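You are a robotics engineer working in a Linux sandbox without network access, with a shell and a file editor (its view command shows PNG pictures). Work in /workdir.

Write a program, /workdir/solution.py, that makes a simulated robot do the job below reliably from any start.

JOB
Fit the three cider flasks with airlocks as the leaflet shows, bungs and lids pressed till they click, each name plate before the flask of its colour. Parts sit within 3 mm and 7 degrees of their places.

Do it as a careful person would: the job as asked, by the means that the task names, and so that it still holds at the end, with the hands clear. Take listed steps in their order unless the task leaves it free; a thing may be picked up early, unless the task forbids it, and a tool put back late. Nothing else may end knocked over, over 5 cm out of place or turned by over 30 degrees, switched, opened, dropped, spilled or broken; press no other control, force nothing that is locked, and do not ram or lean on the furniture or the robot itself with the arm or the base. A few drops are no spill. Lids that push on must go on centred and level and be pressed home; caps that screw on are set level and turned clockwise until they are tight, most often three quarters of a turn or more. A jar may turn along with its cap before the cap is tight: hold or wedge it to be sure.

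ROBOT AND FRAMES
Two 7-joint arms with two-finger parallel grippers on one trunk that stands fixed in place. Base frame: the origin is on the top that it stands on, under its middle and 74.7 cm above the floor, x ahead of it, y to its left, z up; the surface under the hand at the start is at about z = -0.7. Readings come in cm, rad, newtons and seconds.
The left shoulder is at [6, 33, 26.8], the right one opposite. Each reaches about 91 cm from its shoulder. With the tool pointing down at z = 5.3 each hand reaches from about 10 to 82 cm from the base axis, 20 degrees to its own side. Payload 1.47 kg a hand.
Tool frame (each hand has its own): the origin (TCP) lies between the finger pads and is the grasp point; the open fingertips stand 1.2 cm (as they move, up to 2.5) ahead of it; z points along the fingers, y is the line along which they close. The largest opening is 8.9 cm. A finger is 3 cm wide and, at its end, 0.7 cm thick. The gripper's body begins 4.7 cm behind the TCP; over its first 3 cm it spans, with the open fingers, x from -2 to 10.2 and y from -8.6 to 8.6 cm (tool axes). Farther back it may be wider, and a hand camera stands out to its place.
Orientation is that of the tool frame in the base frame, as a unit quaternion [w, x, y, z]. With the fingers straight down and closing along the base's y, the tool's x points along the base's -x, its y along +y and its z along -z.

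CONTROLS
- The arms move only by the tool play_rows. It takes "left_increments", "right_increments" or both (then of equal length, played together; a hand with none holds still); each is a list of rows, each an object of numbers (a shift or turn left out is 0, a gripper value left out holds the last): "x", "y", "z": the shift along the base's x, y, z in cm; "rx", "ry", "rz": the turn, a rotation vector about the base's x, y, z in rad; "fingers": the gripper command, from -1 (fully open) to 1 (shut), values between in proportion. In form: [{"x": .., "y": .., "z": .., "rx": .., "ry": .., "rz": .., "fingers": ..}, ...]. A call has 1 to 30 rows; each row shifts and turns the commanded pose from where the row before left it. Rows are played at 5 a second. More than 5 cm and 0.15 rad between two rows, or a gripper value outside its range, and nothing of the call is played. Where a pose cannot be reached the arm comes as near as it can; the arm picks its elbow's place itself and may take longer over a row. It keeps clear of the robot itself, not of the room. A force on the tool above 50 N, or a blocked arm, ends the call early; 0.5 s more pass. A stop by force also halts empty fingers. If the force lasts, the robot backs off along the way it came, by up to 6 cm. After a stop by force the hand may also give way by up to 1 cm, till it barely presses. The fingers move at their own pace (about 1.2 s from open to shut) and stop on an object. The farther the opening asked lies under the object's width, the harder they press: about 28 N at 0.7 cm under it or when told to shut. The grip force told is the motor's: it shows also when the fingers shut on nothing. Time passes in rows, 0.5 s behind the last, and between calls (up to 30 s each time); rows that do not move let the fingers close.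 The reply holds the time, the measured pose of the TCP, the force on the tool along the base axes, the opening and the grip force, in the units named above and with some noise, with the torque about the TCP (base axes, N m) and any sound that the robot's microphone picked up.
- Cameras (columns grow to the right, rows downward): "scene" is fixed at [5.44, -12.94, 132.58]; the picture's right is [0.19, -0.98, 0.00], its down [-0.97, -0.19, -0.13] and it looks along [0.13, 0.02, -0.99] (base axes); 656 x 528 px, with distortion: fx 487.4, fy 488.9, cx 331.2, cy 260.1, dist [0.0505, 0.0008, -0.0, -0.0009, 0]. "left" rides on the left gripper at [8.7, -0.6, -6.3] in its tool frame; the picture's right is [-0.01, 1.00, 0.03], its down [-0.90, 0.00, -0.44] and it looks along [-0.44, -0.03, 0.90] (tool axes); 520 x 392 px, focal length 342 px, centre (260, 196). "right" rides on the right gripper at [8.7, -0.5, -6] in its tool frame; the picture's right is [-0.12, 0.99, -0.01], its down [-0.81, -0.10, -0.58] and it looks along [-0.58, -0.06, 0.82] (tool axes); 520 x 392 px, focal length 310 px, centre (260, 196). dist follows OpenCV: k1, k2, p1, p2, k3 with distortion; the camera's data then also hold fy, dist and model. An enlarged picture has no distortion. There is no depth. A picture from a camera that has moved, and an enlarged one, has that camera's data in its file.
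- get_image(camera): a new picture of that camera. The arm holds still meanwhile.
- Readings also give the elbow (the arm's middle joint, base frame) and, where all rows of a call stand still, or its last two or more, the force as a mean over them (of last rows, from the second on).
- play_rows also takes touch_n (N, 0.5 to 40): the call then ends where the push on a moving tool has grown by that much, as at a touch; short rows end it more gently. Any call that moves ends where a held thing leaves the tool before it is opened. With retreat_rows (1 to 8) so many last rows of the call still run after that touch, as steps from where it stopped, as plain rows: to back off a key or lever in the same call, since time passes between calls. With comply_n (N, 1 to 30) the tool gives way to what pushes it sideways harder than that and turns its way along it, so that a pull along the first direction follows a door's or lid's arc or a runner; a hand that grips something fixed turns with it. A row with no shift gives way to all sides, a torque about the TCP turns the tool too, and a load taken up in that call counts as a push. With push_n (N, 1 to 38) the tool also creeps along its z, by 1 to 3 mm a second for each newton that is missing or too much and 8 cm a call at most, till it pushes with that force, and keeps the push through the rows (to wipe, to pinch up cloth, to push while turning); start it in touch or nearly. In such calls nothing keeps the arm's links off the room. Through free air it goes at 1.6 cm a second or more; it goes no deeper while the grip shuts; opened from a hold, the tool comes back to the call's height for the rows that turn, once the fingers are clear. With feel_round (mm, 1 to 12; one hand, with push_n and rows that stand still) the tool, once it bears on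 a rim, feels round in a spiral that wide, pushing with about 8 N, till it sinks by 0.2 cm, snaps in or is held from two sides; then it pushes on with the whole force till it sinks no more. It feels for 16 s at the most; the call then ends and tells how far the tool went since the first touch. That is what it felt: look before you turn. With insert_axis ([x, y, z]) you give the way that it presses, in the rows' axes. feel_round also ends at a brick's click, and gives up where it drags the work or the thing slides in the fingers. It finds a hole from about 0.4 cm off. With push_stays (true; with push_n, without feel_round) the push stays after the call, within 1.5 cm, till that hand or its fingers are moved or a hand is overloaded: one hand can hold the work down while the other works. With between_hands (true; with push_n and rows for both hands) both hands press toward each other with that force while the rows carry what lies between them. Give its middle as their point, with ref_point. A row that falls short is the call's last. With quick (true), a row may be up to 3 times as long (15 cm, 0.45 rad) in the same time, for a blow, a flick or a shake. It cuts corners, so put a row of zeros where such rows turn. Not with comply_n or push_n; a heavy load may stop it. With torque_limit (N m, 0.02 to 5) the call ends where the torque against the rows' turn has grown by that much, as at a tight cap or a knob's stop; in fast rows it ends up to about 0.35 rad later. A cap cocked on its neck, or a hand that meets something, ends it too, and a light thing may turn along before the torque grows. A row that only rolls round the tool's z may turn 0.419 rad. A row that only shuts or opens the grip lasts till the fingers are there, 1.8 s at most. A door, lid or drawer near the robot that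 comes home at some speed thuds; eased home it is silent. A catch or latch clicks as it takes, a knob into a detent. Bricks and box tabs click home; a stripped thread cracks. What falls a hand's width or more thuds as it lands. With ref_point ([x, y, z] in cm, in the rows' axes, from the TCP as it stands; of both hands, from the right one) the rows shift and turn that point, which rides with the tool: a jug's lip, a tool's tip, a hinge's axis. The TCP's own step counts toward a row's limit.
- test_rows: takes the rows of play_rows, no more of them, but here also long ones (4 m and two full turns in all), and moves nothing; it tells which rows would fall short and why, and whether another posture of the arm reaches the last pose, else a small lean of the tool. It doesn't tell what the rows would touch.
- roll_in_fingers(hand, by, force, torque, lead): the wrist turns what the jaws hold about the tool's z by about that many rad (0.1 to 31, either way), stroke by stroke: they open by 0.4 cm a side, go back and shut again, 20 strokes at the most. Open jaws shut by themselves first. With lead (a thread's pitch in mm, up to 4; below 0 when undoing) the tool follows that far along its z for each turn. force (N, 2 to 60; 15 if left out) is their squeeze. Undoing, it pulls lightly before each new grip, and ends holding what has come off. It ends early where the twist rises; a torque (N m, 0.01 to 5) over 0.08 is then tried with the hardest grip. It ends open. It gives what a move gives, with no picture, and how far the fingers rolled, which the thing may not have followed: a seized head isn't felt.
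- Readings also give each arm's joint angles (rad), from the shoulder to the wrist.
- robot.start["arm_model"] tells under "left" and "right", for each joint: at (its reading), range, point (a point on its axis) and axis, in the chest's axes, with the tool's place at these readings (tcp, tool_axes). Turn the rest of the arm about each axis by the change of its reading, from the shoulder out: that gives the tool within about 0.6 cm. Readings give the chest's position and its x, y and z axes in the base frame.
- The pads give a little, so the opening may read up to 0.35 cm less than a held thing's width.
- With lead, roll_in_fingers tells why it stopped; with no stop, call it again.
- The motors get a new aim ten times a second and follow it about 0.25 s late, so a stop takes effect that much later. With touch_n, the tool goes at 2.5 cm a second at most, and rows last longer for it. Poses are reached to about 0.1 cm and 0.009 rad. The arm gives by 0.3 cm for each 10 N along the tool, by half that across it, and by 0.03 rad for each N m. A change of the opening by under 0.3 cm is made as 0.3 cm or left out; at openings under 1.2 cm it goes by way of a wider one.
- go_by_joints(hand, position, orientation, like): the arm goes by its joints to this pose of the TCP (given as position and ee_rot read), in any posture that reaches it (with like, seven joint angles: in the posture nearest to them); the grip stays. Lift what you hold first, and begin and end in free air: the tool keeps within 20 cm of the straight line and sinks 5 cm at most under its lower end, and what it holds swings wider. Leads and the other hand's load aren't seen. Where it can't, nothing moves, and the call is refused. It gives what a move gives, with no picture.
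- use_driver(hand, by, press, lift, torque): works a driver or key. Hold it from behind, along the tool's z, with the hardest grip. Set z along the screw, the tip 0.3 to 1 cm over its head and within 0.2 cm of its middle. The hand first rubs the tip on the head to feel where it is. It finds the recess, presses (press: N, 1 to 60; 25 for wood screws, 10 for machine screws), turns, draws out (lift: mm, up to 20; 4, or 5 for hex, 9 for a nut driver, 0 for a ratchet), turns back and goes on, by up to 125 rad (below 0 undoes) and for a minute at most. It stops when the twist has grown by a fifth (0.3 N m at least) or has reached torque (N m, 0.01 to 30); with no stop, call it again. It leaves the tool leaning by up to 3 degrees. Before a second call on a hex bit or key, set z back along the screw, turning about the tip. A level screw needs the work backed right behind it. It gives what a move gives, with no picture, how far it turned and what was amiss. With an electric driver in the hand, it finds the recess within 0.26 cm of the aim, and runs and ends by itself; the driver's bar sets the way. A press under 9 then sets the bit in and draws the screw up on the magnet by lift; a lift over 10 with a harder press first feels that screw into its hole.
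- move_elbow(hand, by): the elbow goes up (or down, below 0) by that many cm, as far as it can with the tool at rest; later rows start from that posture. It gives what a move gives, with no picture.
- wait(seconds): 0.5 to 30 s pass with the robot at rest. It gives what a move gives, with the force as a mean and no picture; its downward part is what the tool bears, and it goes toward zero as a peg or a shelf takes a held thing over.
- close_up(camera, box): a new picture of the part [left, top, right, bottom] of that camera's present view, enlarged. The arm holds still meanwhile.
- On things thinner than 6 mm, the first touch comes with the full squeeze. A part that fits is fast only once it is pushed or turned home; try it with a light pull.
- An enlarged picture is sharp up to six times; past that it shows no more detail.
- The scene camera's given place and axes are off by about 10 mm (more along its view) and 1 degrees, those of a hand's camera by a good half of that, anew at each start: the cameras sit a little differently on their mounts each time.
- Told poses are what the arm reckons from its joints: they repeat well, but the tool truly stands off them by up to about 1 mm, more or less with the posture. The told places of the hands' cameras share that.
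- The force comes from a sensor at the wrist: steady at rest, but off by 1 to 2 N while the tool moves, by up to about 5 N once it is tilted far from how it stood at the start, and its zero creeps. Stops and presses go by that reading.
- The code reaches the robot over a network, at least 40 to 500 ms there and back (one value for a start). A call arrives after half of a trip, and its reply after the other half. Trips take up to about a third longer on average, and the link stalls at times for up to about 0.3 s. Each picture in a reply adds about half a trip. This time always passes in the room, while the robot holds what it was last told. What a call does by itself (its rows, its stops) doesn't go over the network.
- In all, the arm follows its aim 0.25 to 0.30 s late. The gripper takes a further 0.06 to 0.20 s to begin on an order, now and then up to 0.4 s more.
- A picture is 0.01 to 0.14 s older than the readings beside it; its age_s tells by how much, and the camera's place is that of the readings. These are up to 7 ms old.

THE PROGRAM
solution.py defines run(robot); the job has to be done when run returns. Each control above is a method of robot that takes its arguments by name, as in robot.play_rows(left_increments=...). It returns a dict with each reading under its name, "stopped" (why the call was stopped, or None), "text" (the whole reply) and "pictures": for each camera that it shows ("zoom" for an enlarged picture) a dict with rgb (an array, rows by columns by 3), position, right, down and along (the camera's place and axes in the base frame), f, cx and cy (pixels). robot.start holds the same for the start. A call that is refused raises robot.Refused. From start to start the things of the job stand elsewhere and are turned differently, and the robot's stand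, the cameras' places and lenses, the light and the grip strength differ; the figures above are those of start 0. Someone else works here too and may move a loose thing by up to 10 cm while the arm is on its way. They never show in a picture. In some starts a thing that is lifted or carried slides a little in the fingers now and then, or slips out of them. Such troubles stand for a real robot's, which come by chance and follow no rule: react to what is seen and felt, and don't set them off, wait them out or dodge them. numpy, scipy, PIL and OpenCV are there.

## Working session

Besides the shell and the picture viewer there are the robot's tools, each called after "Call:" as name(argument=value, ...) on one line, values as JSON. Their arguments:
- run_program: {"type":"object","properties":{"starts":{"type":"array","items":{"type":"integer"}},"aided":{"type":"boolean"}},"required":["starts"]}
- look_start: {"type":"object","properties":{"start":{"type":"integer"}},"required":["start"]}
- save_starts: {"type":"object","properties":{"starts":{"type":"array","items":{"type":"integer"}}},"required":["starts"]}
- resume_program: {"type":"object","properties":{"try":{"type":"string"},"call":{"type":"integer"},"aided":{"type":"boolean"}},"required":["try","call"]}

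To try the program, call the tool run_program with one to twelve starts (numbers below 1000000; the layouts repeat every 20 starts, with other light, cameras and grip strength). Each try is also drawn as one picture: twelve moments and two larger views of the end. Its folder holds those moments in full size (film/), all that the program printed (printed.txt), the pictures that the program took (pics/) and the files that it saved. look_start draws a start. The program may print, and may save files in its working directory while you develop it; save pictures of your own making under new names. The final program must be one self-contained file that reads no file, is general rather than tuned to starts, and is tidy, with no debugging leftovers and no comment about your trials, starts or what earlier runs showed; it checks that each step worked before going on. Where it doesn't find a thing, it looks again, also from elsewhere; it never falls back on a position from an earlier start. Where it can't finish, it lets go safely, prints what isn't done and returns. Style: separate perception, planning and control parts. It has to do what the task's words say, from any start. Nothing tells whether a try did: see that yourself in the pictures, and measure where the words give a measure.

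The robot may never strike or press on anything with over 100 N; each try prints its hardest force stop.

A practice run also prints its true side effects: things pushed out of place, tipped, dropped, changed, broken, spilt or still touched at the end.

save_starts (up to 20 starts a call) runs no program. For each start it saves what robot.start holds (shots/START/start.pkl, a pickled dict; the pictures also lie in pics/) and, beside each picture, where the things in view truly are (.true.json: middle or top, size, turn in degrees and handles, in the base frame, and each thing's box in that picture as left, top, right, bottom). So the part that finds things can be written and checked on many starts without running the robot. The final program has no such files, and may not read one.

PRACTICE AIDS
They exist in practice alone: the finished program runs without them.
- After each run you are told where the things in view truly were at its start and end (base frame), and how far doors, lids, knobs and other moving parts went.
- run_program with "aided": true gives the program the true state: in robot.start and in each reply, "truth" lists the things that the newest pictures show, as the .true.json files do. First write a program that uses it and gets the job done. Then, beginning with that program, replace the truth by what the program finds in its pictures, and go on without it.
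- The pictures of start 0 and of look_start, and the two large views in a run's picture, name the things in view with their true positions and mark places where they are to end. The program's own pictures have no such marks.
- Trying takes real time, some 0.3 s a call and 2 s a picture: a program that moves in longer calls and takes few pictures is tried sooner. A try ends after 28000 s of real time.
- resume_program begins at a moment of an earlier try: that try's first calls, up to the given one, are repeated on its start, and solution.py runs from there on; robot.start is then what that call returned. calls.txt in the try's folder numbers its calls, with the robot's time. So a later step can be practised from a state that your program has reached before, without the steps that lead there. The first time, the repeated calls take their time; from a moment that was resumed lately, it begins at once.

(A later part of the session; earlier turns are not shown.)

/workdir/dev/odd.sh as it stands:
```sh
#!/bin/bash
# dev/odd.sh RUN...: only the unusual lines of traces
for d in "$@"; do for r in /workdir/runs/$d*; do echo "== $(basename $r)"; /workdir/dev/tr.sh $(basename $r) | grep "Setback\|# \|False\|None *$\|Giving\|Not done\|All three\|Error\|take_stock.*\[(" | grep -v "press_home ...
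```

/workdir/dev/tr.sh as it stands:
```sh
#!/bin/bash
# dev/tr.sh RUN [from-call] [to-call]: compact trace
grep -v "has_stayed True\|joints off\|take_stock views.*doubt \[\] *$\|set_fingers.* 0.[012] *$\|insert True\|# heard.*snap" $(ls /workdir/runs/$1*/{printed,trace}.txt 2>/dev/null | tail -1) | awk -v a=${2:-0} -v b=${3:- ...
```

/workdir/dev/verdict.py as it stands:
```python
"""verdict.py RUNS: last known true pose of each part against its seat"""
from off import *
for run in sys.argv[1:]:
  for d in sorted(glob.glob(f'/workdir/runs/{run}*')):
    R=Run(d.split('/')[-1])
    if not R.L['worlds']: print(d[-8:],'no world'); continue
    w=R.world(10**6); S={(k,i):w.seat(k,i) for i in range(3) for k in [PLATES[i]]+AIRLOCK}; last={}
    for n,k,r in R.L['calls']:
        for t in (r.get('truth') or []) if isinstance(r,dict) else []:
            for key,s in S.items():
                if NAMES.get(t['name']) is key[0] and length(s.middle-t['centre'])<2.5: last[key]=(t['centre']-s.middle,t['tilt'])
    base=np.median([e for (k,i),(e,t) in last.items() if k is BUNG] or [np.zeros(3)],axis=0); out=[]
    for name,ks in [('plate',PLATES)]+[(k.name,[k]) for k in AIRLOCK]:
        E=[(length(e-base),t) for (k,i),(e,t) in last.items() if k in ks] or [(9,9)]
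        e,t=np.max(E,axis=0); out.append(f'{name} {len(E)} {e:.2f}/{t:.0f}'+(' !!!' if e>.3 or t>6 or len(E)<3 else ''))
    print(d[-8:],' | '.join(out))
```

Call:
run_program(starts=[210,211,212,213,214,215,217,218,219,201,202,203], aided=true)

```text
start 210: the program ran to its end; ended at 868 s after 520 calls; force stops 0; side effects: none; picture: runs/051_start210/film.png
truly, at the start (base frame, cm): airlock cup middle [88.9, 5.3, 3.2], turned -41.0 degrees; airlock bell middle [57.0, -8.7, 1.3], turned -134.0 degrees; red name plate middle [10.0, 14.4, 2.3], turned 25.0 degrees; airlock cup middle [73.6, -17.3, 3.2], turned 134.0 degrees; airlock bell middle [44.4, 21.8, 1.3], turned -95.0 degrees; yellow name plate middle [16.6, 17.4, 2.3], turned 25.0 degrees; airlock cup middle [41.6, -9.9, 3.2], turned -149.0 degrees; airlock bell middle [74.9, 18.1, 1.3], turned 55.0 degrees; rubber bung middle [22.0, -7.6, 1.0], turned 101.0 degrees; airlock lid middle [10.7, -19.4, 0.7], turned -141.0 degrees; rubber bung middle [31.9, -8.3, 1.0], turned -108.0 degrees; airlock lid middle [51.1, -12.4, 0.7], turned -175.0 degrees; rubber bung middle [-6.9, -9.9, 1.0], turned -7.0 degrees; airlock lid middle [31.7, -17.5, 0.7], turned -158.0 degrees; leaflet middle [73.2, -33.6, 13.5], turned 180.0 degrees; airlock rest middle [65.1, 4.7, 2.2], turned 178.0 degrees
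truly, at the end (base frame, cm): airlock cup middle [33.7, 1.6, 18.7], turned -146.0 degrees; red name plate middle [45.4, 10.6, 2.2], turned 180.0 degrees; airlock cup middle [45.4, 1.5, 18.7], turned 164.0 degrees; airlock bell middle [22.1, 1.7, 20.9], turned -127.0 degrees; yellow name plate middle [33.7, 10.7, 2.2], turned 179.0 degrees; airlock cup middle [22.1, 1.7, 18.7], turned -136.0 degrees; green name plate middle [22.1, 10.8, 2.2], turned 0.0 degrees; rubber bung middle [45.3, 1.5, 16.1], turned 130.0 degrees; airlock lid middle [22.1, 1.7, 22.3], turned -114.0 degrees; rubber bung middle [33.7, 1.6, 16.1], turned -91.0 degrees; airlock lid middle [33.7, 1.6, 22.3], turned -144.0 degrees; rubber bung middle [22.0, 1.7, 16.1], turned 4.0 degrees; airlock lid middle [45.4, 1.5, 22.3], turned -166.0 degrees
All three flasks are fitted.

start 211: the program ran to its end; ended at 1211 s after 561 calls; force stops 0; side effects: none; picture: runs/051_start211/film.png
truly, at the start (base frame, cm): airlock cup middle [53.2, -15.1, 3.9], turned 123.0 degrees; airlock bell middle [84.6, 1.8, 1.8], turned 74.0 degrees; red name plate middle [16.7, 14.5, 2.9], turned -166.0 degrees; airlock cup middle [60.7, 13.4, 3.9], turned 34.0 degrees; airlock bell middle [75.2, -9.1, 1.8], turned -53.0 degrees; yellow name plate middle [1.3, 10.8, 2.9], turned -166.0 degrees; airlock cup middle [46.3, 9.6, 3.9], turned 37.0 degrees; airlock bell middle [78.5, -22.8, 1.8], turned 121.0 degrees; rubber bung middle [16.5, -13.9, 1.5], turned 59.0 degrees; airlock lid middle [43.5, -13.4, 1.2], turned -154.0 degrees; rubber bung middle [5.2, -17.6, 1.5], turned 146.0 degrees; airlock lid middle [38.8, -29.9, 1.2], turned -145.0 degrees; rubber bung middle [-15.9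, 3.5, 1.5], turned -1.0 degrees; airlock lid middle [32.5, -13.3, 1.2], turned -84.0 degrees; slotted block middle [9.0, 12.7, 0.8], turned -166.0 degrees
truly, at the end (base frame, cm): airlock cup middle [49.4, -3.5, 20.7], turned 136.0 degrees; red name plate middle [49.8, 6.4, 2.8], turned 177.0 degrees; airlock cup middle [36.8, -3.0, 20.7], turned -1.0 degrees; airlock bell middle [24.1, -2.4, 23.1], turned -16.0 degrees; yellow name plate middle [37.2, 6.9, 2.8], turned 178.0 degrees; airlock cup middle [24.1, -2.5, 20.7], turned -1.0 degrees; green name plate middle [24.6, 7.4, 2.8], turned -2.0 degrees; rubber bung middle [36.7, -3.0, 17.9], turned 95.0 degrees; airlock lid middle [36.8, -3.0, 24.7], turned -137.0 degrees; rubber bung middle [49.4, -3.5, 17.9], turned 78.0 degrees; airlock lid middle [49.4, -3.5, 24.7], turned -112.0 degrees; rubber bung middle [24.1, -2.4, 17.9], turned 84.0 degrees; airlock lid middle [24.1, -2.5, 24.7], turned -84.0 degrees
Setback: the bung has been moved.
Setback: the fingers have not closed on the bell.
Setback: the bell has left the fingers.
Setback: the lid has left the fingers.
All three flasks are fitted.

start 212: the program ran to its end; ended at 1160 s after 754 calls; force stops 0; side effects: none; picture: runs/051_start212/film.png
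truly, at the start (base frame, cm): airlock cup middle [41.4, -7.6, 3.3], turned 140.0 degrees; airlock bell middle [25.7, 24.8, 1.3], turned 147.0 degrees; red name plate middle [28.7, -59.4, 2.4], turned 147.0 degrees; airlock cup middle [49.8, -7.6, 3.3], turned 55.0 degrees; yellow name plate middle [22.5, -55.4, 2.4], turned -33.0 degrees; airlock cup middle [32.6, 17.1, 3.3], turned -34.0 degrees; airlock bell middle [46.3, -37.0, 1.3], turned -133.0 degrees; green name plate middle [16.3, -51.4, 2.4], turned -33.0 degrees; rubber bung middle [55.2, -8.4, 1.0], turned -17.0 degrees; airlock lid middle [45.8, 11.1, 0.8], turned 86.0 degrees; rubber bung middle [62.4, -30.6, 1.0], turned 47.0 degrees; airlock lid middle [46.1, -52.9, 0.8], turned 116.0 degrees; rubber bung middle [38.2, 10.5, 1.0], turned -127.0 degrees; airlock lid middle [42.1, -70.8, 0.8], turned 10.0 degrees; airlock rest middle [25.2, 7.8, 0.9], turned -62.0 degrees; slotted block middle [22.5, -55.4, 0.4], turned -33.0 degrees
truly, at the end (base frame, cm): airlock cup middle [30.8, -13.1, 19.0], turned 124.0 degrees; red name plate middle [21.8, -15.1, 2.3], turned 103.0 degrees; airlock cup middle [35.9, -36.2, 19.0], turned 22.0 degrees; airlock bell middle [30.9, -13.1, 21.3], turned 29.0 degrees; airlock cup middle [33.3, -24.7, 19.0], turned -88.0 degrees; green name plate middle [26.8, -38.3, 2.3], turned -78.0 degrees; rubber bung middle [30.8, -13.1, 16.4], turned -34.0 degrees; airlock lid middle [33.3, -24.7, 22.8], turned 117.0 degrees; rubber bung middle [35.9, -36.3, 16.4], turned 44.0 degrees; airlock lid middle [30.8, -13.1, 22.8], turned -168.0 degrees; rubber bung middle [33.3, -24.7, 16.4], turned -165.0 degrees; airlock lid middle [35.9, -36.2, 22.8], turned 56.0 degrees
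Setback: the right arm has no free way.
Setback: the green name plate does not go into its place.
Setback: the bung is not home.
Setback: the lid has left the fingers.
Setback: the lid has been moved.
All three flasks are fitted.

start 213: the program ran to its end; ended at 862 s after 493 calls; force stops 0; side effects: none; picture: runs/051_start213/film.png
truly, at the start (base frame, cm): airlock cup middle [36.1, 51.3, 3.8], turned 108.0 degrees; airlock bell middle [28.9, -30.7, 1.6], turned -175.0 degrees; red name plate middle [33.9, -17.9, 2.7], turned 96.0 degrees; airlock cup middle [51.7, 58.1, 3.8], turned 65.0 degrees; airlock bell middle [17.7, 68.7, 1.6], turned 80.0 degrees; yellow name plate middle [34.7, -26.1, 2.7], turned -84.0 degrees; airlock cup middle [47.7, 68.8, 3.8], turned -50.0 degrees; airlock bell middle [49.2, 26.3, 1.6], turned -25.0 degrees; green name plate middle [33.1, -9.8, 2.7], turned -84.0 degrees; rubber bung middle [49.8, 8.5, 1.3], turned -134.0 degrees; airlock lid middle [40.2, 59.1, 1.0], turned -90.0 degrees; rubber bung middle [47.6, -9.0, 1.3], turned -79.0 degrees; airlock lid middle [46.9, -23.3, 1.0], turned 109.0 degrees; rubber bung middle [41.0, 66.8, 1.3], turned 124.0 degrees; airlock lid middle [58.3, 42.7, 1.0], turned 172.0 degrees; slotted block middle [33.9, -17.9, 0.5], turned -84.0 degrees
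truly, at the end (base frame, cm): airlock cup middle [35.0, 10.2, 21.3], turned 175.0 degrees; airlock bell middle [35.0, 10.2, 23.8], turned -143.0 degrees; red name plate middle [22.8, 35.7, 2.6], turned 94.0 degrees; airlock cup middle [33.1, 36.4, 21.3], turned 39.0 degrees; yellow name plate middle [23.8, 22.5, 2.6], turned 94.0 degrees; airlock cup middle [34.1, 23.2, 21.3], turned -105.0 degrees; green name plate middle [24.7, 9.5, 2.6], turned -86.0 degrees; rubber bung middle [33.1, 36.4, 18.3], turned -97.0 degrees; airlock lid middle [34.1, 23.2, 25.4], turned -147.0 degrees; rubber bung middle [35.0, 10.2, 18.3], turned -72.0 degrees; airlock lid middle [35.0, 10.2, 25.4], turned 124.0 degrees; rubber bung middle [34.1, 23.3, 18.3], turned 67.0 degrees; airlock lid middle [33.1, 36.4, 25.4], turned 163.0 degrees
Setback: the cup has been moved.
Setback: the left arm has no free way.
All three flasks are fitted.

start 214: the program ran to its end; ended at 1240 s after 672 calls; force stops 0; side effects: none; picture: runs/051_start214/film.png
truly, at the start (base frame, cm): 
truly, at the end (base frame, cm): airlock cup middle [41.4, -38.7, 20.1], turned -123.0 degrees; red name plate middle [45.9, -54.1, 2.4], turned -80.0 degrees; airlock cup middle [39.6, -26.3, 20.1], turned -36.0 degrees; yellow name plate middle [29.9, -27.6, 2.3], turned -83.0 degrees; airlock cup middle [37.9, -13.9, 20.1], turned -97.0 degrees; airlock bell middle [37.9, -13.8, 22.5], turned 67.0 degrees; green name plate middle [47.2, -61.8, 2.4], turned 100.0 degrees; rubber bung middle [41.3, -38.8, 17.3], turned 29.0 degrees; airlock lid middle [39.6, -26.3, 24.1], turned -97.0 degrees; rubber bung middle [37.8, -13.9, 17.3], turned 53.0 degrees; airlock lid middle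 [37.9, -13.9, 24.1], turned -149.0 degrees; rubber bung middle [39.6, -26.3, 17.3], turned -143.0 degrees; airlock lid middle [41.4, -38.7, 24.1], turned 177.0 degrees
Setback: the bung has been moved.
Not done: the name plate of the left flask, the name plate of the right flask.

start 215: the program ran to its end; ended at 815 s after 507 calls; force stops 0; side effects: none; picture: runs/051_start215/film.png
truly, at the start (base frame, cm): airlock cup middle [19.2, -10.1, 3.8], turned 145.0 degrees; airlock bell middle [36.0, 8.8, 1.6], turned -92.0 degrees; red name plate middle [17.1, -46.1, 2.8], turned 120.0 degrees; airlock cup middle [35.6, 19.7, 3.8], turned -5.0 degrees; airlock bell middle [52.5, -8.9, 1.6], turned 129.0 degrees; yellow name plate middle [21.2, -53.2, 2.8], turned -58.0 degrees; airlock cup middle [14.5, 5.8, 3.8], turned -65.0 degrees; airlock bell middle [40.6, -55.6, 1.6], turned -156.0 degrees; green name plate middle [25.3, -60.2, 2.8], turned -60.0 degrees; rubber bung middle [44.3, 5.5, 1.3], turned -124.0 degrees; airlock lid middle [43.4, -3.1, 1.0], turned -157.0 degrees; rubber bung middle [44.8, -16.1, 1.3], turned 110.0 degrees; airlock lid middle [33.9, -76.3, 1.0], turned -97.0 degrees; rubber bung middle [60.0, -36.2, 1.3], turned -74.0 degrees; airlock lid middle [49.2, -27.3, 1.0], turned 152.0 degrees; leaflet middle [64.4, 15.6, 13.4], turned -82.0 degrees
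truly, at the end (base frame, cm): airlock cup middle [36.8, -39.7, 21.2], turned -177.0 degrees; airlock bell middle [35.0, -26.5, 23.7], turned -130.0 degrees; red name plate middle [23.5, -15.0, 2.7], turned 97.0 degrees; airlock cup middle [35.3, -26.7, 21.2], turned -59.0 degrees; airlock bell middle [33.6, -13.7, 23.7], turned 134.0 degrees; yellow name plate middle [25.0, -27.9, 2.7], turned 97.0 degrees; airlock cup middle [33.7, -13.7, 21.2], turned -103.0 degrees; green name plate middle [26.6, -40.9, 2.7], turned -82.0 degrees; rubber bung middle [35.2, -26.7, 18.3], turned -156.0 degrees; airlock lid middle [35.3, -26.7, 25.4], turned 150.0 degrees; rubber bung middle [33.7, -13.7, 18.3], turned 105.0 degrees; airlock lid middle [36.8, -39.7, 25.4], turned -59.0 degrees; rubber bung middle [36.8, -39.7, 18.3], turned -82.0 degrees; airlock lid middle [33.7, -13.7, 25.4], turned 160.0 degrees
Setback: the cup does not lie as it was seen.
All three flasks are fitted.

start 217: the program ran to its end; ended at 1060 s after 549 calls; force stops 0; side effects: none; picture: runs/051_start217/film.png
truly, at the start (base frame, cm): airlock cup middle [9.9, -9.5, 2.9], turned -121.0 degrees; airlock bell middle [61.8, -26.9, 0.9], turned 48.0 degrees; red name plate middle [33.8, -59.5, 1.9], turned -86.0 degrees; airlock cup middle [11.9, 13.2, 2.9], turned 89.0 degrees; airlock bell middle [16.3, 6.8, 0.9], turned 24.0 degrees; yellow name plate middle [34.1, -67.1, 1.9], turned -88.0 degrees; airlock cup middle [17.5, -23.7, 2.9], turned 122.0 degrees; airlock bell middle [49.9, -26.9, 0.9], turned 129.0 degrees; green name plate middle [33.5, -51.9, 1.9], turned 92.0 degrees; rubber bung middle [40.4, 7.0, 0.6], turned 19.0 degrees; airlock lid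 middle [45.2, -3.2, 0.3], turned 54.0 degrees; rubber bung middle [49.9, -48.8, 0.6], turned -123.0 degrees; rubber bung middle [46.4, 17.1, 0.6], turned 149.0 degrees; airlock lid middle [62.1, -36.5, 0.3], turned 127.0 degrees; leaflet middle [61.7, 24.6, 12.9], turned -78.0 degrees; airlock rest middle [27.0, 12.6, 1.8], turned -83.0 degrees
truly, at the end (base frame, cm): airlock cup middle [34.5, -19.6, 19.2], turned -97.0 degrees; red name plate middle [23.0, -9.2, 1.8], turned -81.0 degrees; airlock cup middle [36.6, -31.6, 19.2], turned 9.0 degrees; airlock bell middle [34.5, -19.6, 21.5], turned -24.0 degrees; yellow name plate middle [25.1, -21.2, 1.8], turned 100.0 degrees; airlock cup middle [32.5, -7.5, 19.2], turned 34.0 degrees; airlock bell middle [32.5, -7.5, 21.5], turned 168.0 degrees; green name plate middle [27.1, -33.2, 1.8], turned 100.0 degrees; rubber bung middle [32.5, -7.5, 16.4], turned -1.0 degrees; airlock lid middle [34.5, -19.6, 23.0], turned 40.0 degrees; rubber bung middle [36.6, -31.6, 16.4], turned -98.0 degrees; airlock lid middle [36.6, -31.6, 23.0], turned -39.0 degrees; rubber bung middle [34.5, -19.6, 16.4], turned 115.0 degrees; airlock lid middle [32.5, -7.5, 23.0], turned -178.0 degrees
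All three flasks are fitted.

start 218: the program ran to its end; ended at 793 s after 457 calls; force stops 0; side effects: none; picture: runs/051_start218/film.png
truly, at the start (base frame, cm): airlock cup middle [47.9, -5.1, 3.4], turned 129.0 degrees; red name plate middle [41.3, -63.6, 2.5], turned 138.0 degrees; airlock cup middle [37.8, 8.0, 3.4], turned -32.0 degrees; airlock bell middle [35.3, 21.1, 1.4], turned 87.0 degrees; yellow name plate middle [30.1, -53.5, 2.5], turned 138.0 degrees; airlock cup middle [49.1, 19.3, 3.4], turned -162.0 degrees; green name plate middle [35.7, -58.5, 2.5], turned 139.0 degrees; rubber bung middle [51.5, -29.7, 1.1], turned -31.0 degrees; airlock lid middle [43.2, 16.1, 0.8], turned 80.0 degrees; rubber bung middle [58.1, -41.7, 1.1], turned -13.0 degrees; airlock lid middle [57.1, -53.3, 0.8], turned -111.0 degrees; rubber bung middle [49.7, -73.7, 1.1], turned 63.0 degrees; airlock lid middle [54.5, -7.9, 0.8], turned 29.0 degrees; airlock rest middle [28.9, 11.5, 1.0], turned -82.0 degrees; leaflet middle [66.1, 19.9, 12.6], turned -84.0 degrees; slotted block middle [35.7, -58.5, 0.4], turned -42.0 degrees
truly, at the end (base frame, cm): airlock cup middle [39.7, -34.6, 19.5], turned 92.0 degrees; red name plate middle [27.1, -11.9, 2.4], turned -82.0 degrees; airlock cup middle [36.4, -10.6, 19.5], turned -54.0 degrees; yellow name plate middle [28.7, -23.9, 2.4], turned 98.0 degrees; airlock bell middle [36.4, -10.6, 21.8], turned -99.0 degrees; green name plate middle [30.3, -35.9, 2.4], turned -82.0 degrees; rubber bung middle [38.1, -22.6, 16.8], turned -24.0 degrees; airlock lid middle [38.1, -22.6, 23.3], turned 37.0 degrees; rubber bung middle [36.4, -10.6, 16.8], turned 41.0 degrees; airlock lid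 middle [39.7, -34.6, 23.3], turned -88.0 degrees; rubber bung middle [39.7, -34.6, 16.8], turned 102.0 degrees; airlock lid middle [36.4, -10.6, 23.3], turned 6.0 degrees
All three flasks are fitted.

start 219: the program ran to its end; ended at 991 s after 563 calls; force stops 0; side effects: none; picture: runs/051_start219/film.png
truly, at the start (base frame, cm): airlock cup middle [27.3, -11.2, 3.4], turned -100.0 degrees; airlock bell middle [45.3, -9.4, 1.0], turned 172.0 degrees; red name plate middle [8.8, -66.6, 2.1], turned 73.0 degrees; airlock cup middle [12.0, -17.4, 3.1], turned 165.0 degrees; airlock bell middle [34.8, -52.7, 1.0], turned 152.0 degrees; yellow name plate middle [6.5, -74.1, 2.1], turned -107.0 degrees; airlock cup middle [46.0, -2.4, 3.1], turned -44.0 degrees; airlock bell middle [37.1, 21.3, 1.0], turned -94.0 degrees; green name plate middle [11.0, -59.1, 2.1], turned -107.0 degrees; rubber bung middle [40.4, 7.4, 0.7], turned 155.0 degrees; airlock lid middle [48.5, 5.4, 0.4], turned -23.0 degrees; rubber bung middle [40.8, -26.4, 0.7], turned -28.0 degrees; airlock lid middle [48.8, -35.1, 0.4], turned 147.0 degrees; rubber bung middle [28.1, -63.8, 0.7], turned 160.0 degrees; airlock lid middle [16.9, -74.6, 0.4], turned -32.0 degrees; slotted block middle [8.8, -66.6, 0.0], turned -107.0 degrees
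truly, at the end (base frame, cm): airlock cup middle [32.2, -20.6, 19.9], turned -95.0 degrees; airlock bell middle [32.3, -20.5, 22.3], turned 165.0 degrees; red name plate middle [22.5, -18.9, 2.0], turned -100.0 degrees; airlock cup middle [28.1, -45.4, 19.9], turned 97.0 degrees; yellow name plate middle [20.4, -31.3, 2.0], turned -100.0 degrees; airlock cup middle [30.1, -33.0, 19.9], turned -68.0 degrees; green name plate middle [18.4, -43.8, 2.0], turned -100.0 degrees; rubber bung middle [30.1, -33.0, 17.1], turned -112.0 degrees; airlock lid middle [30.1, -33.0, 23.9], turned 57.0 degrees; rubber bung middle [32.2, -20.6, 17.1], turned -36.0 degrees; airlock lid middle [32.2, -20.6, 23.9], turned -178.0 degrees; rubber bung middle [28.1, -45.4, 17.1], turned 178.0 degrees; airlock lid middle [28.1, -45.4, 23.9], turned 21.0 degrees
Setback: the yellow name plate has left the fingers.
Setback: the yellow name plate has left the fingers.
All three flasks are fitted.

start 201: the program ran to its end; ended at 898 s after 540 calls; force stops 0; side effects: none; picture: runs/051_start201/film.png
truly, at the start (base frame, cm): airlock cup middle [55.6, 42.5, 2.8], turned -101.0 degrees; airlock bell middle [72.9, 31.9, 0.9], turned 159.0 degrees; red name plate middle [26.1, 6.6, 1.9], turned -155.0 degrees; airlock cup middle [92.1, 47.8, 2.8], turned 39.0 degrees; airlock bell middle [65.8, 58.3, 0.9], turned 160.0 degrees; yellow name plate middle [13.1, 0.5, 1.9], turned -155.0 degrees; airlock cup middle [86.5, 63.5, 2.8], turned -115.0 degrees; airlock bell middle [75.7, 16.0, 0.9], turned 0.0 degrees; green name plate middle [19.6, 3.5, 1.9], turned 25.0 degrees; rubber bung middle [21.0, 18.9, 0.6], turned -36.0 degrees; airlock lid middle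 [63.1, 9.6, 0.4], turned 86.0 degrees; rubber bung middle [-6.4, 22.0, 0.6], turned 130.0 degrees; airlock lid middle [9.9, -12.1, 0.4], turned -27.0 degrees; rubber bung middle [82.5, 25.0, 0.6], turned -158.0 degrees; airlock lid middle [46.4, -3.4, 0.4], turned 74.0 degrees; slotted block middle [19.6, 3.5, 0.0], turned -155.0 degrees
truly, at the end (base frame, cm): airlock cup middle [36.8, 16.6, 18.2], turned -90.0 degrees; airlock bell middle [36.8, 16.6, 20.4], turned 129.0 degrees; red name plate middle [52.1, 36.2, 1.8], turned 30.0 degrees; airlock cup middle [92.1, 47.8, 2.8], turned 39.0 degrees; airlock bell middle [46.7, 22.3, 20.4], turned 121.0 degrees; yellow name plate middle [42.1, 30.3, 1.8], turned 31.0 degrees; airlock cup middle [46.8, 22.4, 18.2], turned 96.0 degrees; airlock bell middle [75.7, 16.0, 0.9], turned 0.0 degrees; green name plate middle [32.2, 24.3, 1.8], turned 31.0 degrees; rubber bung middle [56.7, 28.4, 15.6], turned 11.0 degrees; airlock lid middle [46.8, 22.4, 21.8], turned 91.0 degrees; rubber bung middle [36.8, 16.6, 15.6], turned 25.0 degrees; airlock lid middle [9.9, -12.1, 0.4], turned -27.0 degrees; rubber bung middle [46.7, 22.5, 15.6], turned -171.0 degrees; airlock lid middle [36.8, 16.6, 21.8], turned 90.0 degrees
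Setback: the green name plate has left the fingers.
Setback: the cup has left the fingers.
Setback: the left hand is held up 0.6 cm from its aim.
Setback: the left hand is held up 0.5 cm from its aim.
Setback: the left hand is held up 0.6 cm from its aim.
Setback: the left hand is held up 2.9 cm from its aim.
Setback: the left hand is held up 2.9 cm from its aim.
Setback: the left hand is held up 2.9 cm from its aim.
Setback: the left hand is held up 3.0 cm from its aim.
Not done: the cup of the left flask, the bell of the left flask, the lid of the left flask.

start 202: the program ran to its end; ended at 833 s after 518 calls; force stops 0; side effects: none; picture: runs/051_start202/film.png
truly, at the start (base frame, cm): airlock cup middle [34.3, 22.4, 3.4], turned -179.0 degrees; airlock bell middle [21.8, -58.5, 1.3], turned 177.0 degrees; red name plate middle [37.6, -53.7, 2.4], turned 69.0 degrees; airlock cup middle [33.4, 4.7, 1.5], turned 88.0 degrees; yellow name plate middle [34.8, -60.8, 2.4], turned -111.0 degrees; airlock cup middle [19.7, -6.1, 1.5], turned 109.0 degrees; green name plate middle [32.1, -68.0, 2.4], turned -111.0 degrees; rubber bung middle [43.3, -8.6, 1.0], turned 88.0 degrees; airlock lid middle [46.1, -31.3, 0.7], turned 120.0 degrees; rubber bung middle [9.8, -73.8, 1.0], turned -36.0 degrees; airlock lid middle [28.9, -76.4, 0.7], turned 178.0 degrees; airlock lid middle [44.9, -77.3, 0.7], turned -91.0 degrees; leaflet middle [57.8, 10.0, 13.2], turned -82.0 degrees; airlock rest middle [21.1, 6.0, 0.9], turned -88.0 degrees
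truly, at the end (base frame, cm): airlock cup middle [27.3, -28.8, 19.7], turned 154.0 degrees; red name plate middle [16.9, -17.2, 2.3], turned 94.0 degrees; airlock cup middle [26.5, -16.5, 19.7], turned -71.0 degrees; yellow name plate middle [17.7, -29.5, 2.3], turned -86.0 degrees; airlock cup middle [28.1, -41.1, 19.7], turned 2.0 degrees; green name plate middle [18.5, -41.7, 2.3], turned 94.0 degrees; rubber bung middle [26.5, -16.5, 16.9], turned 92.0 degrees; airlock lid middle [27.3, -28.8, 23.6], turned 64.0 degrees; rubber bung middle [28.1, -41.1, 16.9], turned 43.0 degrees; airlock lid middle [26.5, -16.5, 23.6], turned -89.0 degrees; rubber bung middle [27.3, -28.8, 16.9], turned 40.0 degrees; airlock lid middle [28.1, -41.1, 23.6], turned 153.0 degrees
All three flasks are fitted.

start 203: the program ran to its end; ended at 907 s after 523 calls; force stops 0; side effects: none; picture: runs/051_start203/film.png
truly, at the start (base frame, cm): airlock cup middle [9.4, 4.9, 3.6], turned 150.0 degrees; airlock bell middle [46.5, 4.6, 1.6], turned 153.0 degrees; red name plate middle [15.3, -76.7, 2.7], turned 73.0 degrees; airlock cup middle [42.5, -27.6, 3.6], turned 42.0 degrees; airlock bell middle [46.6, -15.1, 1.6], turned 132.0 degrees; yellow name plate middle [17.5, -69.6, 2.7], turned 73.0 degrees; airlock cup middle [37.2, 3.6, 1.8], turned -94.0 degrees; airlock bell middle [19.3, 8.9, 1.6], turned 164.0 degrees; green name plate middle [19.6, -62.4, 2.7], turned -109.0 degrees; rubber bung middle [44.8, -36.3, 1.3], turned -66.0 degrees; airlock lid middle [50.1, 12.5, 1.1], turned -168.0 degrees; rubber bung middle [46.1, -45.2, 1.3], turned 66.0 degrees; airlock lid middle [41.1, -1.5, 1.1], turned -128.0 degrees; rubber bung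 middle [34.3, -68.4, 1.3], turned 104.0 degrees; airlock lid middle [41.1, -59.1, 1.1], turned 13.0 degrees; airlock rest middle [27.7, 2.1, 1.2], turned -95.0 degrees
truly, at the end (base frame, cm): airlock cup middle [29.9, -21.2, 19.6], turned 159.0 degrees; airlock bell middle [29.9, -21.2, 21.9], turned 118.0 degrees; red name plate middle [20.5, -20.3, 2.6], turned 85.0 degrees; airlock cup middle [27.7, -45.1, 19.6], turned 6.0 degrees; yellow name plate middle [19.3, -32.2, 2.6], turned -95.0 degrees; airlock cup middle [28.8, -33.2, 19.6], turned 100.0 degrees; rubber bung middle [28.8, -33.2, 16.9], turned -5.0 degrees; airlock lid middle [28.8, -33.2, 23.4], turned 141.0 degrees; rubber bung middle [29.9, -21.2, 16.9], turned 108.0 degrees; airlock lid middle [29.9, -21.2, 23.4], turned -155.0 degrees; rubber bung middle [27.6, -45.1, 16.9], turned 127.0 degrees; airlock lid middle [27.7, -45.1, 23.4], turned 24.0 degrees
Setback: the bell has left the fingers.
All three flasks are fitted.
```

```bash
cd /workdir/dev; python verdict.py 051; python liddrop.py 051 | tail -40; ./odd.sh 051 | cut -c1-200 | head -80
```

```text
start201 plate 3 0.11/0 | bung 3 0.05/0 | cup 2 0.13/0 !!! | bell 2 0.20/0 !!! | lid 2 0.13/0 !!!
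start202 plate 3 0.13/0 | bung 3 0.14/0 | cup 3 0.16/0 | bell 3 0.29/0 | lid 3 0.19/0
start203 plate 3 0.14/0 | bung 3 0.07/0 | cup 3 0.08/0 | bell 3 0.12/0 | lid 3 0.08/0
start210 plate 3 0.08/0 | bung 3 0.06/0 | cup 3 0.10/0 | bell 3 0.24/0 | lid 3 0.13/0
start211 plate 3 0.13/0 | bung 3 0.15/0 | cup 3 0.15/0 | bell 3 0.12/0 | lid 3 0.15/0
start212 plate 3 0.14/0 | bung 3 0.08/0 | cup 3 0.09/0 | bell 3 0.22/0 | lid 3 0.08/0
start213 plate 3 0.14/0 | bung 3 0.07/0 | cup 3 0.12/0 | bell 3 0.14/0 | lid 3 0.11/0
start214 plate 1 0.14/0 !!! | bung 3 0.21/0 | cup 3 0.15/0 | bell 3 0.23/0 | lid 3 0.18/0
start215 plate 3 0.10/0 | bung 3 0.04/0 | cup 3 0.07/0 | bell 3 0.32/0 !!! | lid 3 0.07/0
start217 plate 3 0.07/0 | bung 3 0.06/0 | cup 3 0.08/0 | bell 3 0.07/0 | lid 3 0.06/0
start218 plate 3 0.13/0 | bung 3 0.04/0 | cup 3 0.05/0 | bell 3 0.06/0 | lid 3 0.05/0
start219 plate 3 0.10/0 | bung 3 0.04/0 | cup 3 0.05/0 | bell 3 0.13/0 | lid 3 0.04/0
201 494 l s0.92 t +0 w4.10 lid [-0.03 +0.02] 1 fall 0.6 bell [-0.07 +0.12] shift [+0.00 +0.00] 0 end [-0.07 +0.12]
201 531 r s0.92 t +0 w4.40 lid [+0.05 +0.01] 0 fall 0.6 bell [+0.00 +0.00] shift [+0.00 +0.00] 0 end [+0.00 +0.00]
202 433 l s0.97 t+15 w4.06 lid [+0.12 +0.02] 0 fall 0.7
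202 470 r s0.97 t +0 w4.39 lid [+0.14 -0.02] 0 fall 0.7 bell [+0.05 -0.08] shift [+0.00 +0.00] 0 end [+0.05 -0.08]
202 509 r s0.97 t+15 w4.16 lid [-0.00 -0.00] 0 fall 0.7 bell [-0.03 +0.09] shift [+0.03 -0.09] 0 end [+0.00 +0.00]
203 443 l s0.96 t+15 w4.22 lid [+0.03 -0.08] 0 fall 0.7 bell [+0.11 -0.08] shift [+0.00 +0.00] 0 end [+0.10 +0.02]
203 480 l s0.96 t +0 w4.09 lid [-0.05 -0.07] 0 fall 0.6 bell [+0.00 +0.00] shift [+0.00 +0.00] 0 end [+0.00 +0.00]
203 514 r s0.96 t +0 w4.26 lid [-0.06 -0.00] 0 fall 0.6 bell [-0.04 -0.09] shift [+0.00 +0.00] 0 end [+0.00 +0.00]
210 447 r s0.93 t +0 w4.33 lid [+0.08 -0.05] 0 fall 0.6 bell [+0.00 +0.00] shift [+0.00 +0.00] 0 end [-0.09 +0.05]
210 478 l s0.93 t +0 w4.09 lid [+0.22 +0.01] 1 fall 0.7 bell [+0.09 +0.05] shift [+0.14 -0.04] 0 end [+0.17 +0.10]
210 510 l s0.93 t+14 w4.04 lid [-0.01 -0.00] 0 fall 0.6 bell [-0.07 -0.07] shift [+0.00 +0.00] 0 end [+0.00 +0.00]
211 486 l s1.01 t-15 w4.26 lid [+0.01 +0.00] 0 fall 0.7 bell [+0.00 +0.00] shift [+0.00 +0.00] 0 end [+0.00 +0.00]
211 523 l s1.01 t +0 w3.98 lid [-0.00 +0.00] 0 fall 0.7 bell [-0.14 -0.03] shift [+0.00 +0.00] 0 end [-0.14 -0.03]
211 551 l s1.01 t-14 w4.06 lid [+0.04 -0.07] 0 fall 0.6 bell [+0.00 +0.00] shift [+0.09 +0.05] 0 end [-0.09 -0.05]
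212 655 r s0.94 t +0 w4.27 lid [+0.08 -0.03] 0 fall 0.6 bell [-0.03 -0.10] shift [+0.00 +0.00] 0 end [-0.03 -0.10]
212 711 r s0.94 t +0 w4.33 lid [-0.05 -0.07] 0 fall 0.7 bell [+0.00 +0.00] shift [+0.00 +0.00] 0 end [+0.05 +0.08]
212 745 r s0.94 t +0 w4.24 lid [+0.08 +0.01] 0 fall 0.7 bell [+0.08 +0.12] shift [+0.10 +0.02] 0 end [+0.17 +0.14]
213 412 l s1.05 t +0 w4.47 lid [-0.02 -0.02] 0 fall 0.7 bell [-0.08 -0.06] shift [+0.08 +0.06] 0 end [-0.06 +0.08]
213 453 l s1.05 t +0 w4.41 lid [-0.12 -0.04] 0 fall 0.6 bell [-0.09 +0.04] shift [+0.00 +0.00] 0 end [-0.09 +0.04]
213 483 l s1.05 t +0 w4.16 lid [-0.01 -0.00] 0 fall 0.7 bell [+0.00 +0.00] shift [+0.00 +0.00] 0 end [+0.00 +0.00]
214 663 r s0.99 t +0 w4.55 lid [+0.08 +0.01] 0 fall 0.7 bell [+0.10 -0.01] shift [+0.00 +0.00] 0 end [+0.10 -0.01]
215 433 r s1.05 t+14 w4.13 lid [+0.13 -0.14] 0 fall 0.7 bell [+0.13 -0.06] shift [+0.17 -0.15] 0 end [+0.30 -0.21]
215 466 r s1.05 t+15 w4.20 lid [+0.01 +0.00] 0 fall 0.6 bell [+0.00 +0.00] shift [+0.00 +0.00] 0 end [+0.08 -0.06]
215 498 r s1.05 t +0 w4.40 lid [-0.01 +0.01] 0 fall 0.5 bell [-0.13 +0.05] shift [+0.00 +0.00] 0 end [-0.04 +0.09]
217 472 l s0.98 t +0 w3.88 lid [+0.01 -0.01] 1 fall 0.5 bell [+0.04 -0.09] shift [+0.00 +0.00] 0 end [+0.00 +0.00]
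217 506 r s0.98 t +0 w4.43 lid [-0.03 +0.03] 0 fall 0.6 bell [-0.14 -0.02] shift [+0.00 +0.00] 0 end [+0.00 +0.00]
217 540 r s0.98 t-15 w4.22 lid [+0.06 +0.05] 0 fall 0.7 bell [-0.02 +0.10] shift [+0.00 +0.00] 0 end [+0.00 +0.00]
218 383 r s0.97 t +0 w4.08 lid [-0.05 -0.03] 0 fall 0.7 bell [+0.00 +0.00] shift [+0.00 +0.00] 0 end [+0.00 +0.00]
218 418 l s0.97 t +0 w4.30 lid [+0.01 +0.01] 0 fall 0.6 bell [+0.00 +0.00] shift [+0.00 +0.00] 0 end [+0.00 +0.00]
218 448 r s0.97 t +0 w4.43 lid [+0.01 +0.01] 0 fall 0.7 bell [+0.00 +0.00] shift [+0.00 +0.00] 0 end [+0.01 -0.10]
219 488 r s1.01 t+14 w3.97 lid [-0.08 -0.04] 2 fall 0.5 bell [-0.08 -0.06] shift [-0.06 +0.08] 0 end [-0.06 +0.08]
219 524 r s1.01 t +0 w4.41 lid [+0.06 -0.05] 0 fall 0.7 bell [+0.09 -0.04] shift [+0.00 +0.00] 0 end [-0.05 +0.13]
219 554 r s1.01 t +0 w4.25 lid [+0.10 +0.01] 0 fall 0.6 bell [-0.01 +0.10] shift [+0.00 +0.00] 0 end [-0.10 -0.01]
== 051_start201
 # stop 98 stopped in row 7 (right hand): the held thing left the tool
 # heard 98 thud
Setback: the green has left the fingers.
 108 222 ==== left green@[33.98 -4.84 -0.38]/90 w4.4 tilt 52->38 seat False 
 # stop 275 stopped in row 5 (left hand): the held thing left the tool
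 # heard 275 thud
Setback: the cup has left the fingers.
Setback: the left hand is held up 0.6 cm from its aim.
Setback: the left hand is held up 0.5 cm from its aim.
Setback: the left hand is held up 0.6 cm from its aim.
Setback: the left hand is held up 2.9 cm from its aim.
Setback: the left hand is held up 2.9 cm from its aim.
Setback: the left hand is held up 2.9 cm from its aim.
Setback: the left hand is held up 3.0 cm from its aim.
Not done: the cup of the left flask, the bell of the left flask, the lid of the left flask.
 # calls 540 pics 84 sim 898 robot wall 948 own 232
== 051_start202
 # stop 181 stopped in row 10 (right hand): it sank and bears again, or is held from two sides
 # stop 209 stopped in row 10 (right hand): it sank and bears again, or is held from two sides
All three flasks are fitted.
 # calls 518 pics 71 sim 833 robot wall 918 own 247
== 051_start203
 # stop 150 stopped in row 10 (right hand): it sank and bears again, or is held from two sides
 # stop 309 stopped in row 3 (right hand): the held thing left the tool
 # heard 309 thud
Setback: the bell has left the fingers.
All three flasks are fitted.
 # calls 523 pics 70 sim 906 robot wall 965 own 256
== 051_start210
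 29 54 take_stock views 10 missing [('cup', 1)] doubt [] (41s)
 # refused go_by_joints it found no way there; nothing moved
 # stop 282 stopped in row 10 (right hand): it sank and bears again, or is held from two sides
 # stop 309 stopped in row 10 (right hand): it sank and bears again, or is held from two sides
All three flasks are fitted.
 # calls 520 pics 67 sim 868 robot wall 911 own 289
== 051_start211
 24 57 take_stock views 10 missing [('yellow', 1), ('bung', 1), ('bell', 1)] doubt [bell@[84.49 1.74 1.7]/0 yellow@[1.47 10.34 2.8
 28 95 take_stock views 11 missing [('bung', 1)] doubt [] (28s)
 # stop 124 stopped in row 10 (right hand): it sank and bears again, or is held from two sides
 138 384 has_stayed False 
Setback: the bung has been moved.
 # stop 336 stopped in row 2 (right hand): the held thing left the tool
Setback: the fingers have not closed on the bell.
 # stop 404 stopped in row 8 (right hand): the held thing left the tool
Setback: the bell has left the fingers.
 # stop 457 stopped in row 8 (right hand): the held thing left the tool
 # heard 457 thud
Setback: the lid has left the fingers.
All three flasks are fitted.
 # calls 561 pics 84 sim 1210 robot wall 1174 own 381
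== 051_start212
 25 43 take_stock views 10 missing [('yellow', 1)] doubt [yellow@[22.49 -55.55 2.19]/0] (36s)
 # refused go_by_joints it found no way there; nothing moved
 # refused go_by_joints it found no way there; nothing moved
 # refused go_by_joints it found no way there; nothing moved
Setback: the right arm has no free way.
 176 317 insert_edge_on False c0 
 219 366 insert_edge_on False c0 
 262 414 insert_edge_on False c0 
Setback: the green does not go into its place.
Setback: the bung is not home.
 # stop 407 stopped in row 10 (left hand): it sank and bears again, or is held from two sides
 # stop 492 stopped in row 10 (left hand): it sank and bears again, or is held from two sides
 # heard 619 thud, thud
Setback: the lid has left the fingers.
 669 1041 has_stayed False 
Setback: the lid has been moved.
All three flasks are fitted.
 # calls 754 pics 87 sim 1160 robot wall 1252 own 262
== 051_start213
 # refused go_by_joints it found no way there; nothing moved
 # refused go_by_joints it found no way there; nothing moved
 264 494 has_stayed False 
Setback: the cup has been moved.
 # refused go_by_joints it found no way there; nothing moved
 # refused go_by_joints it found no way there; nothing moved
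 # refused go_by_joints it found no way there; nothing moved
Setback: the left arm has no free way.
All three flasks are fitted.
```

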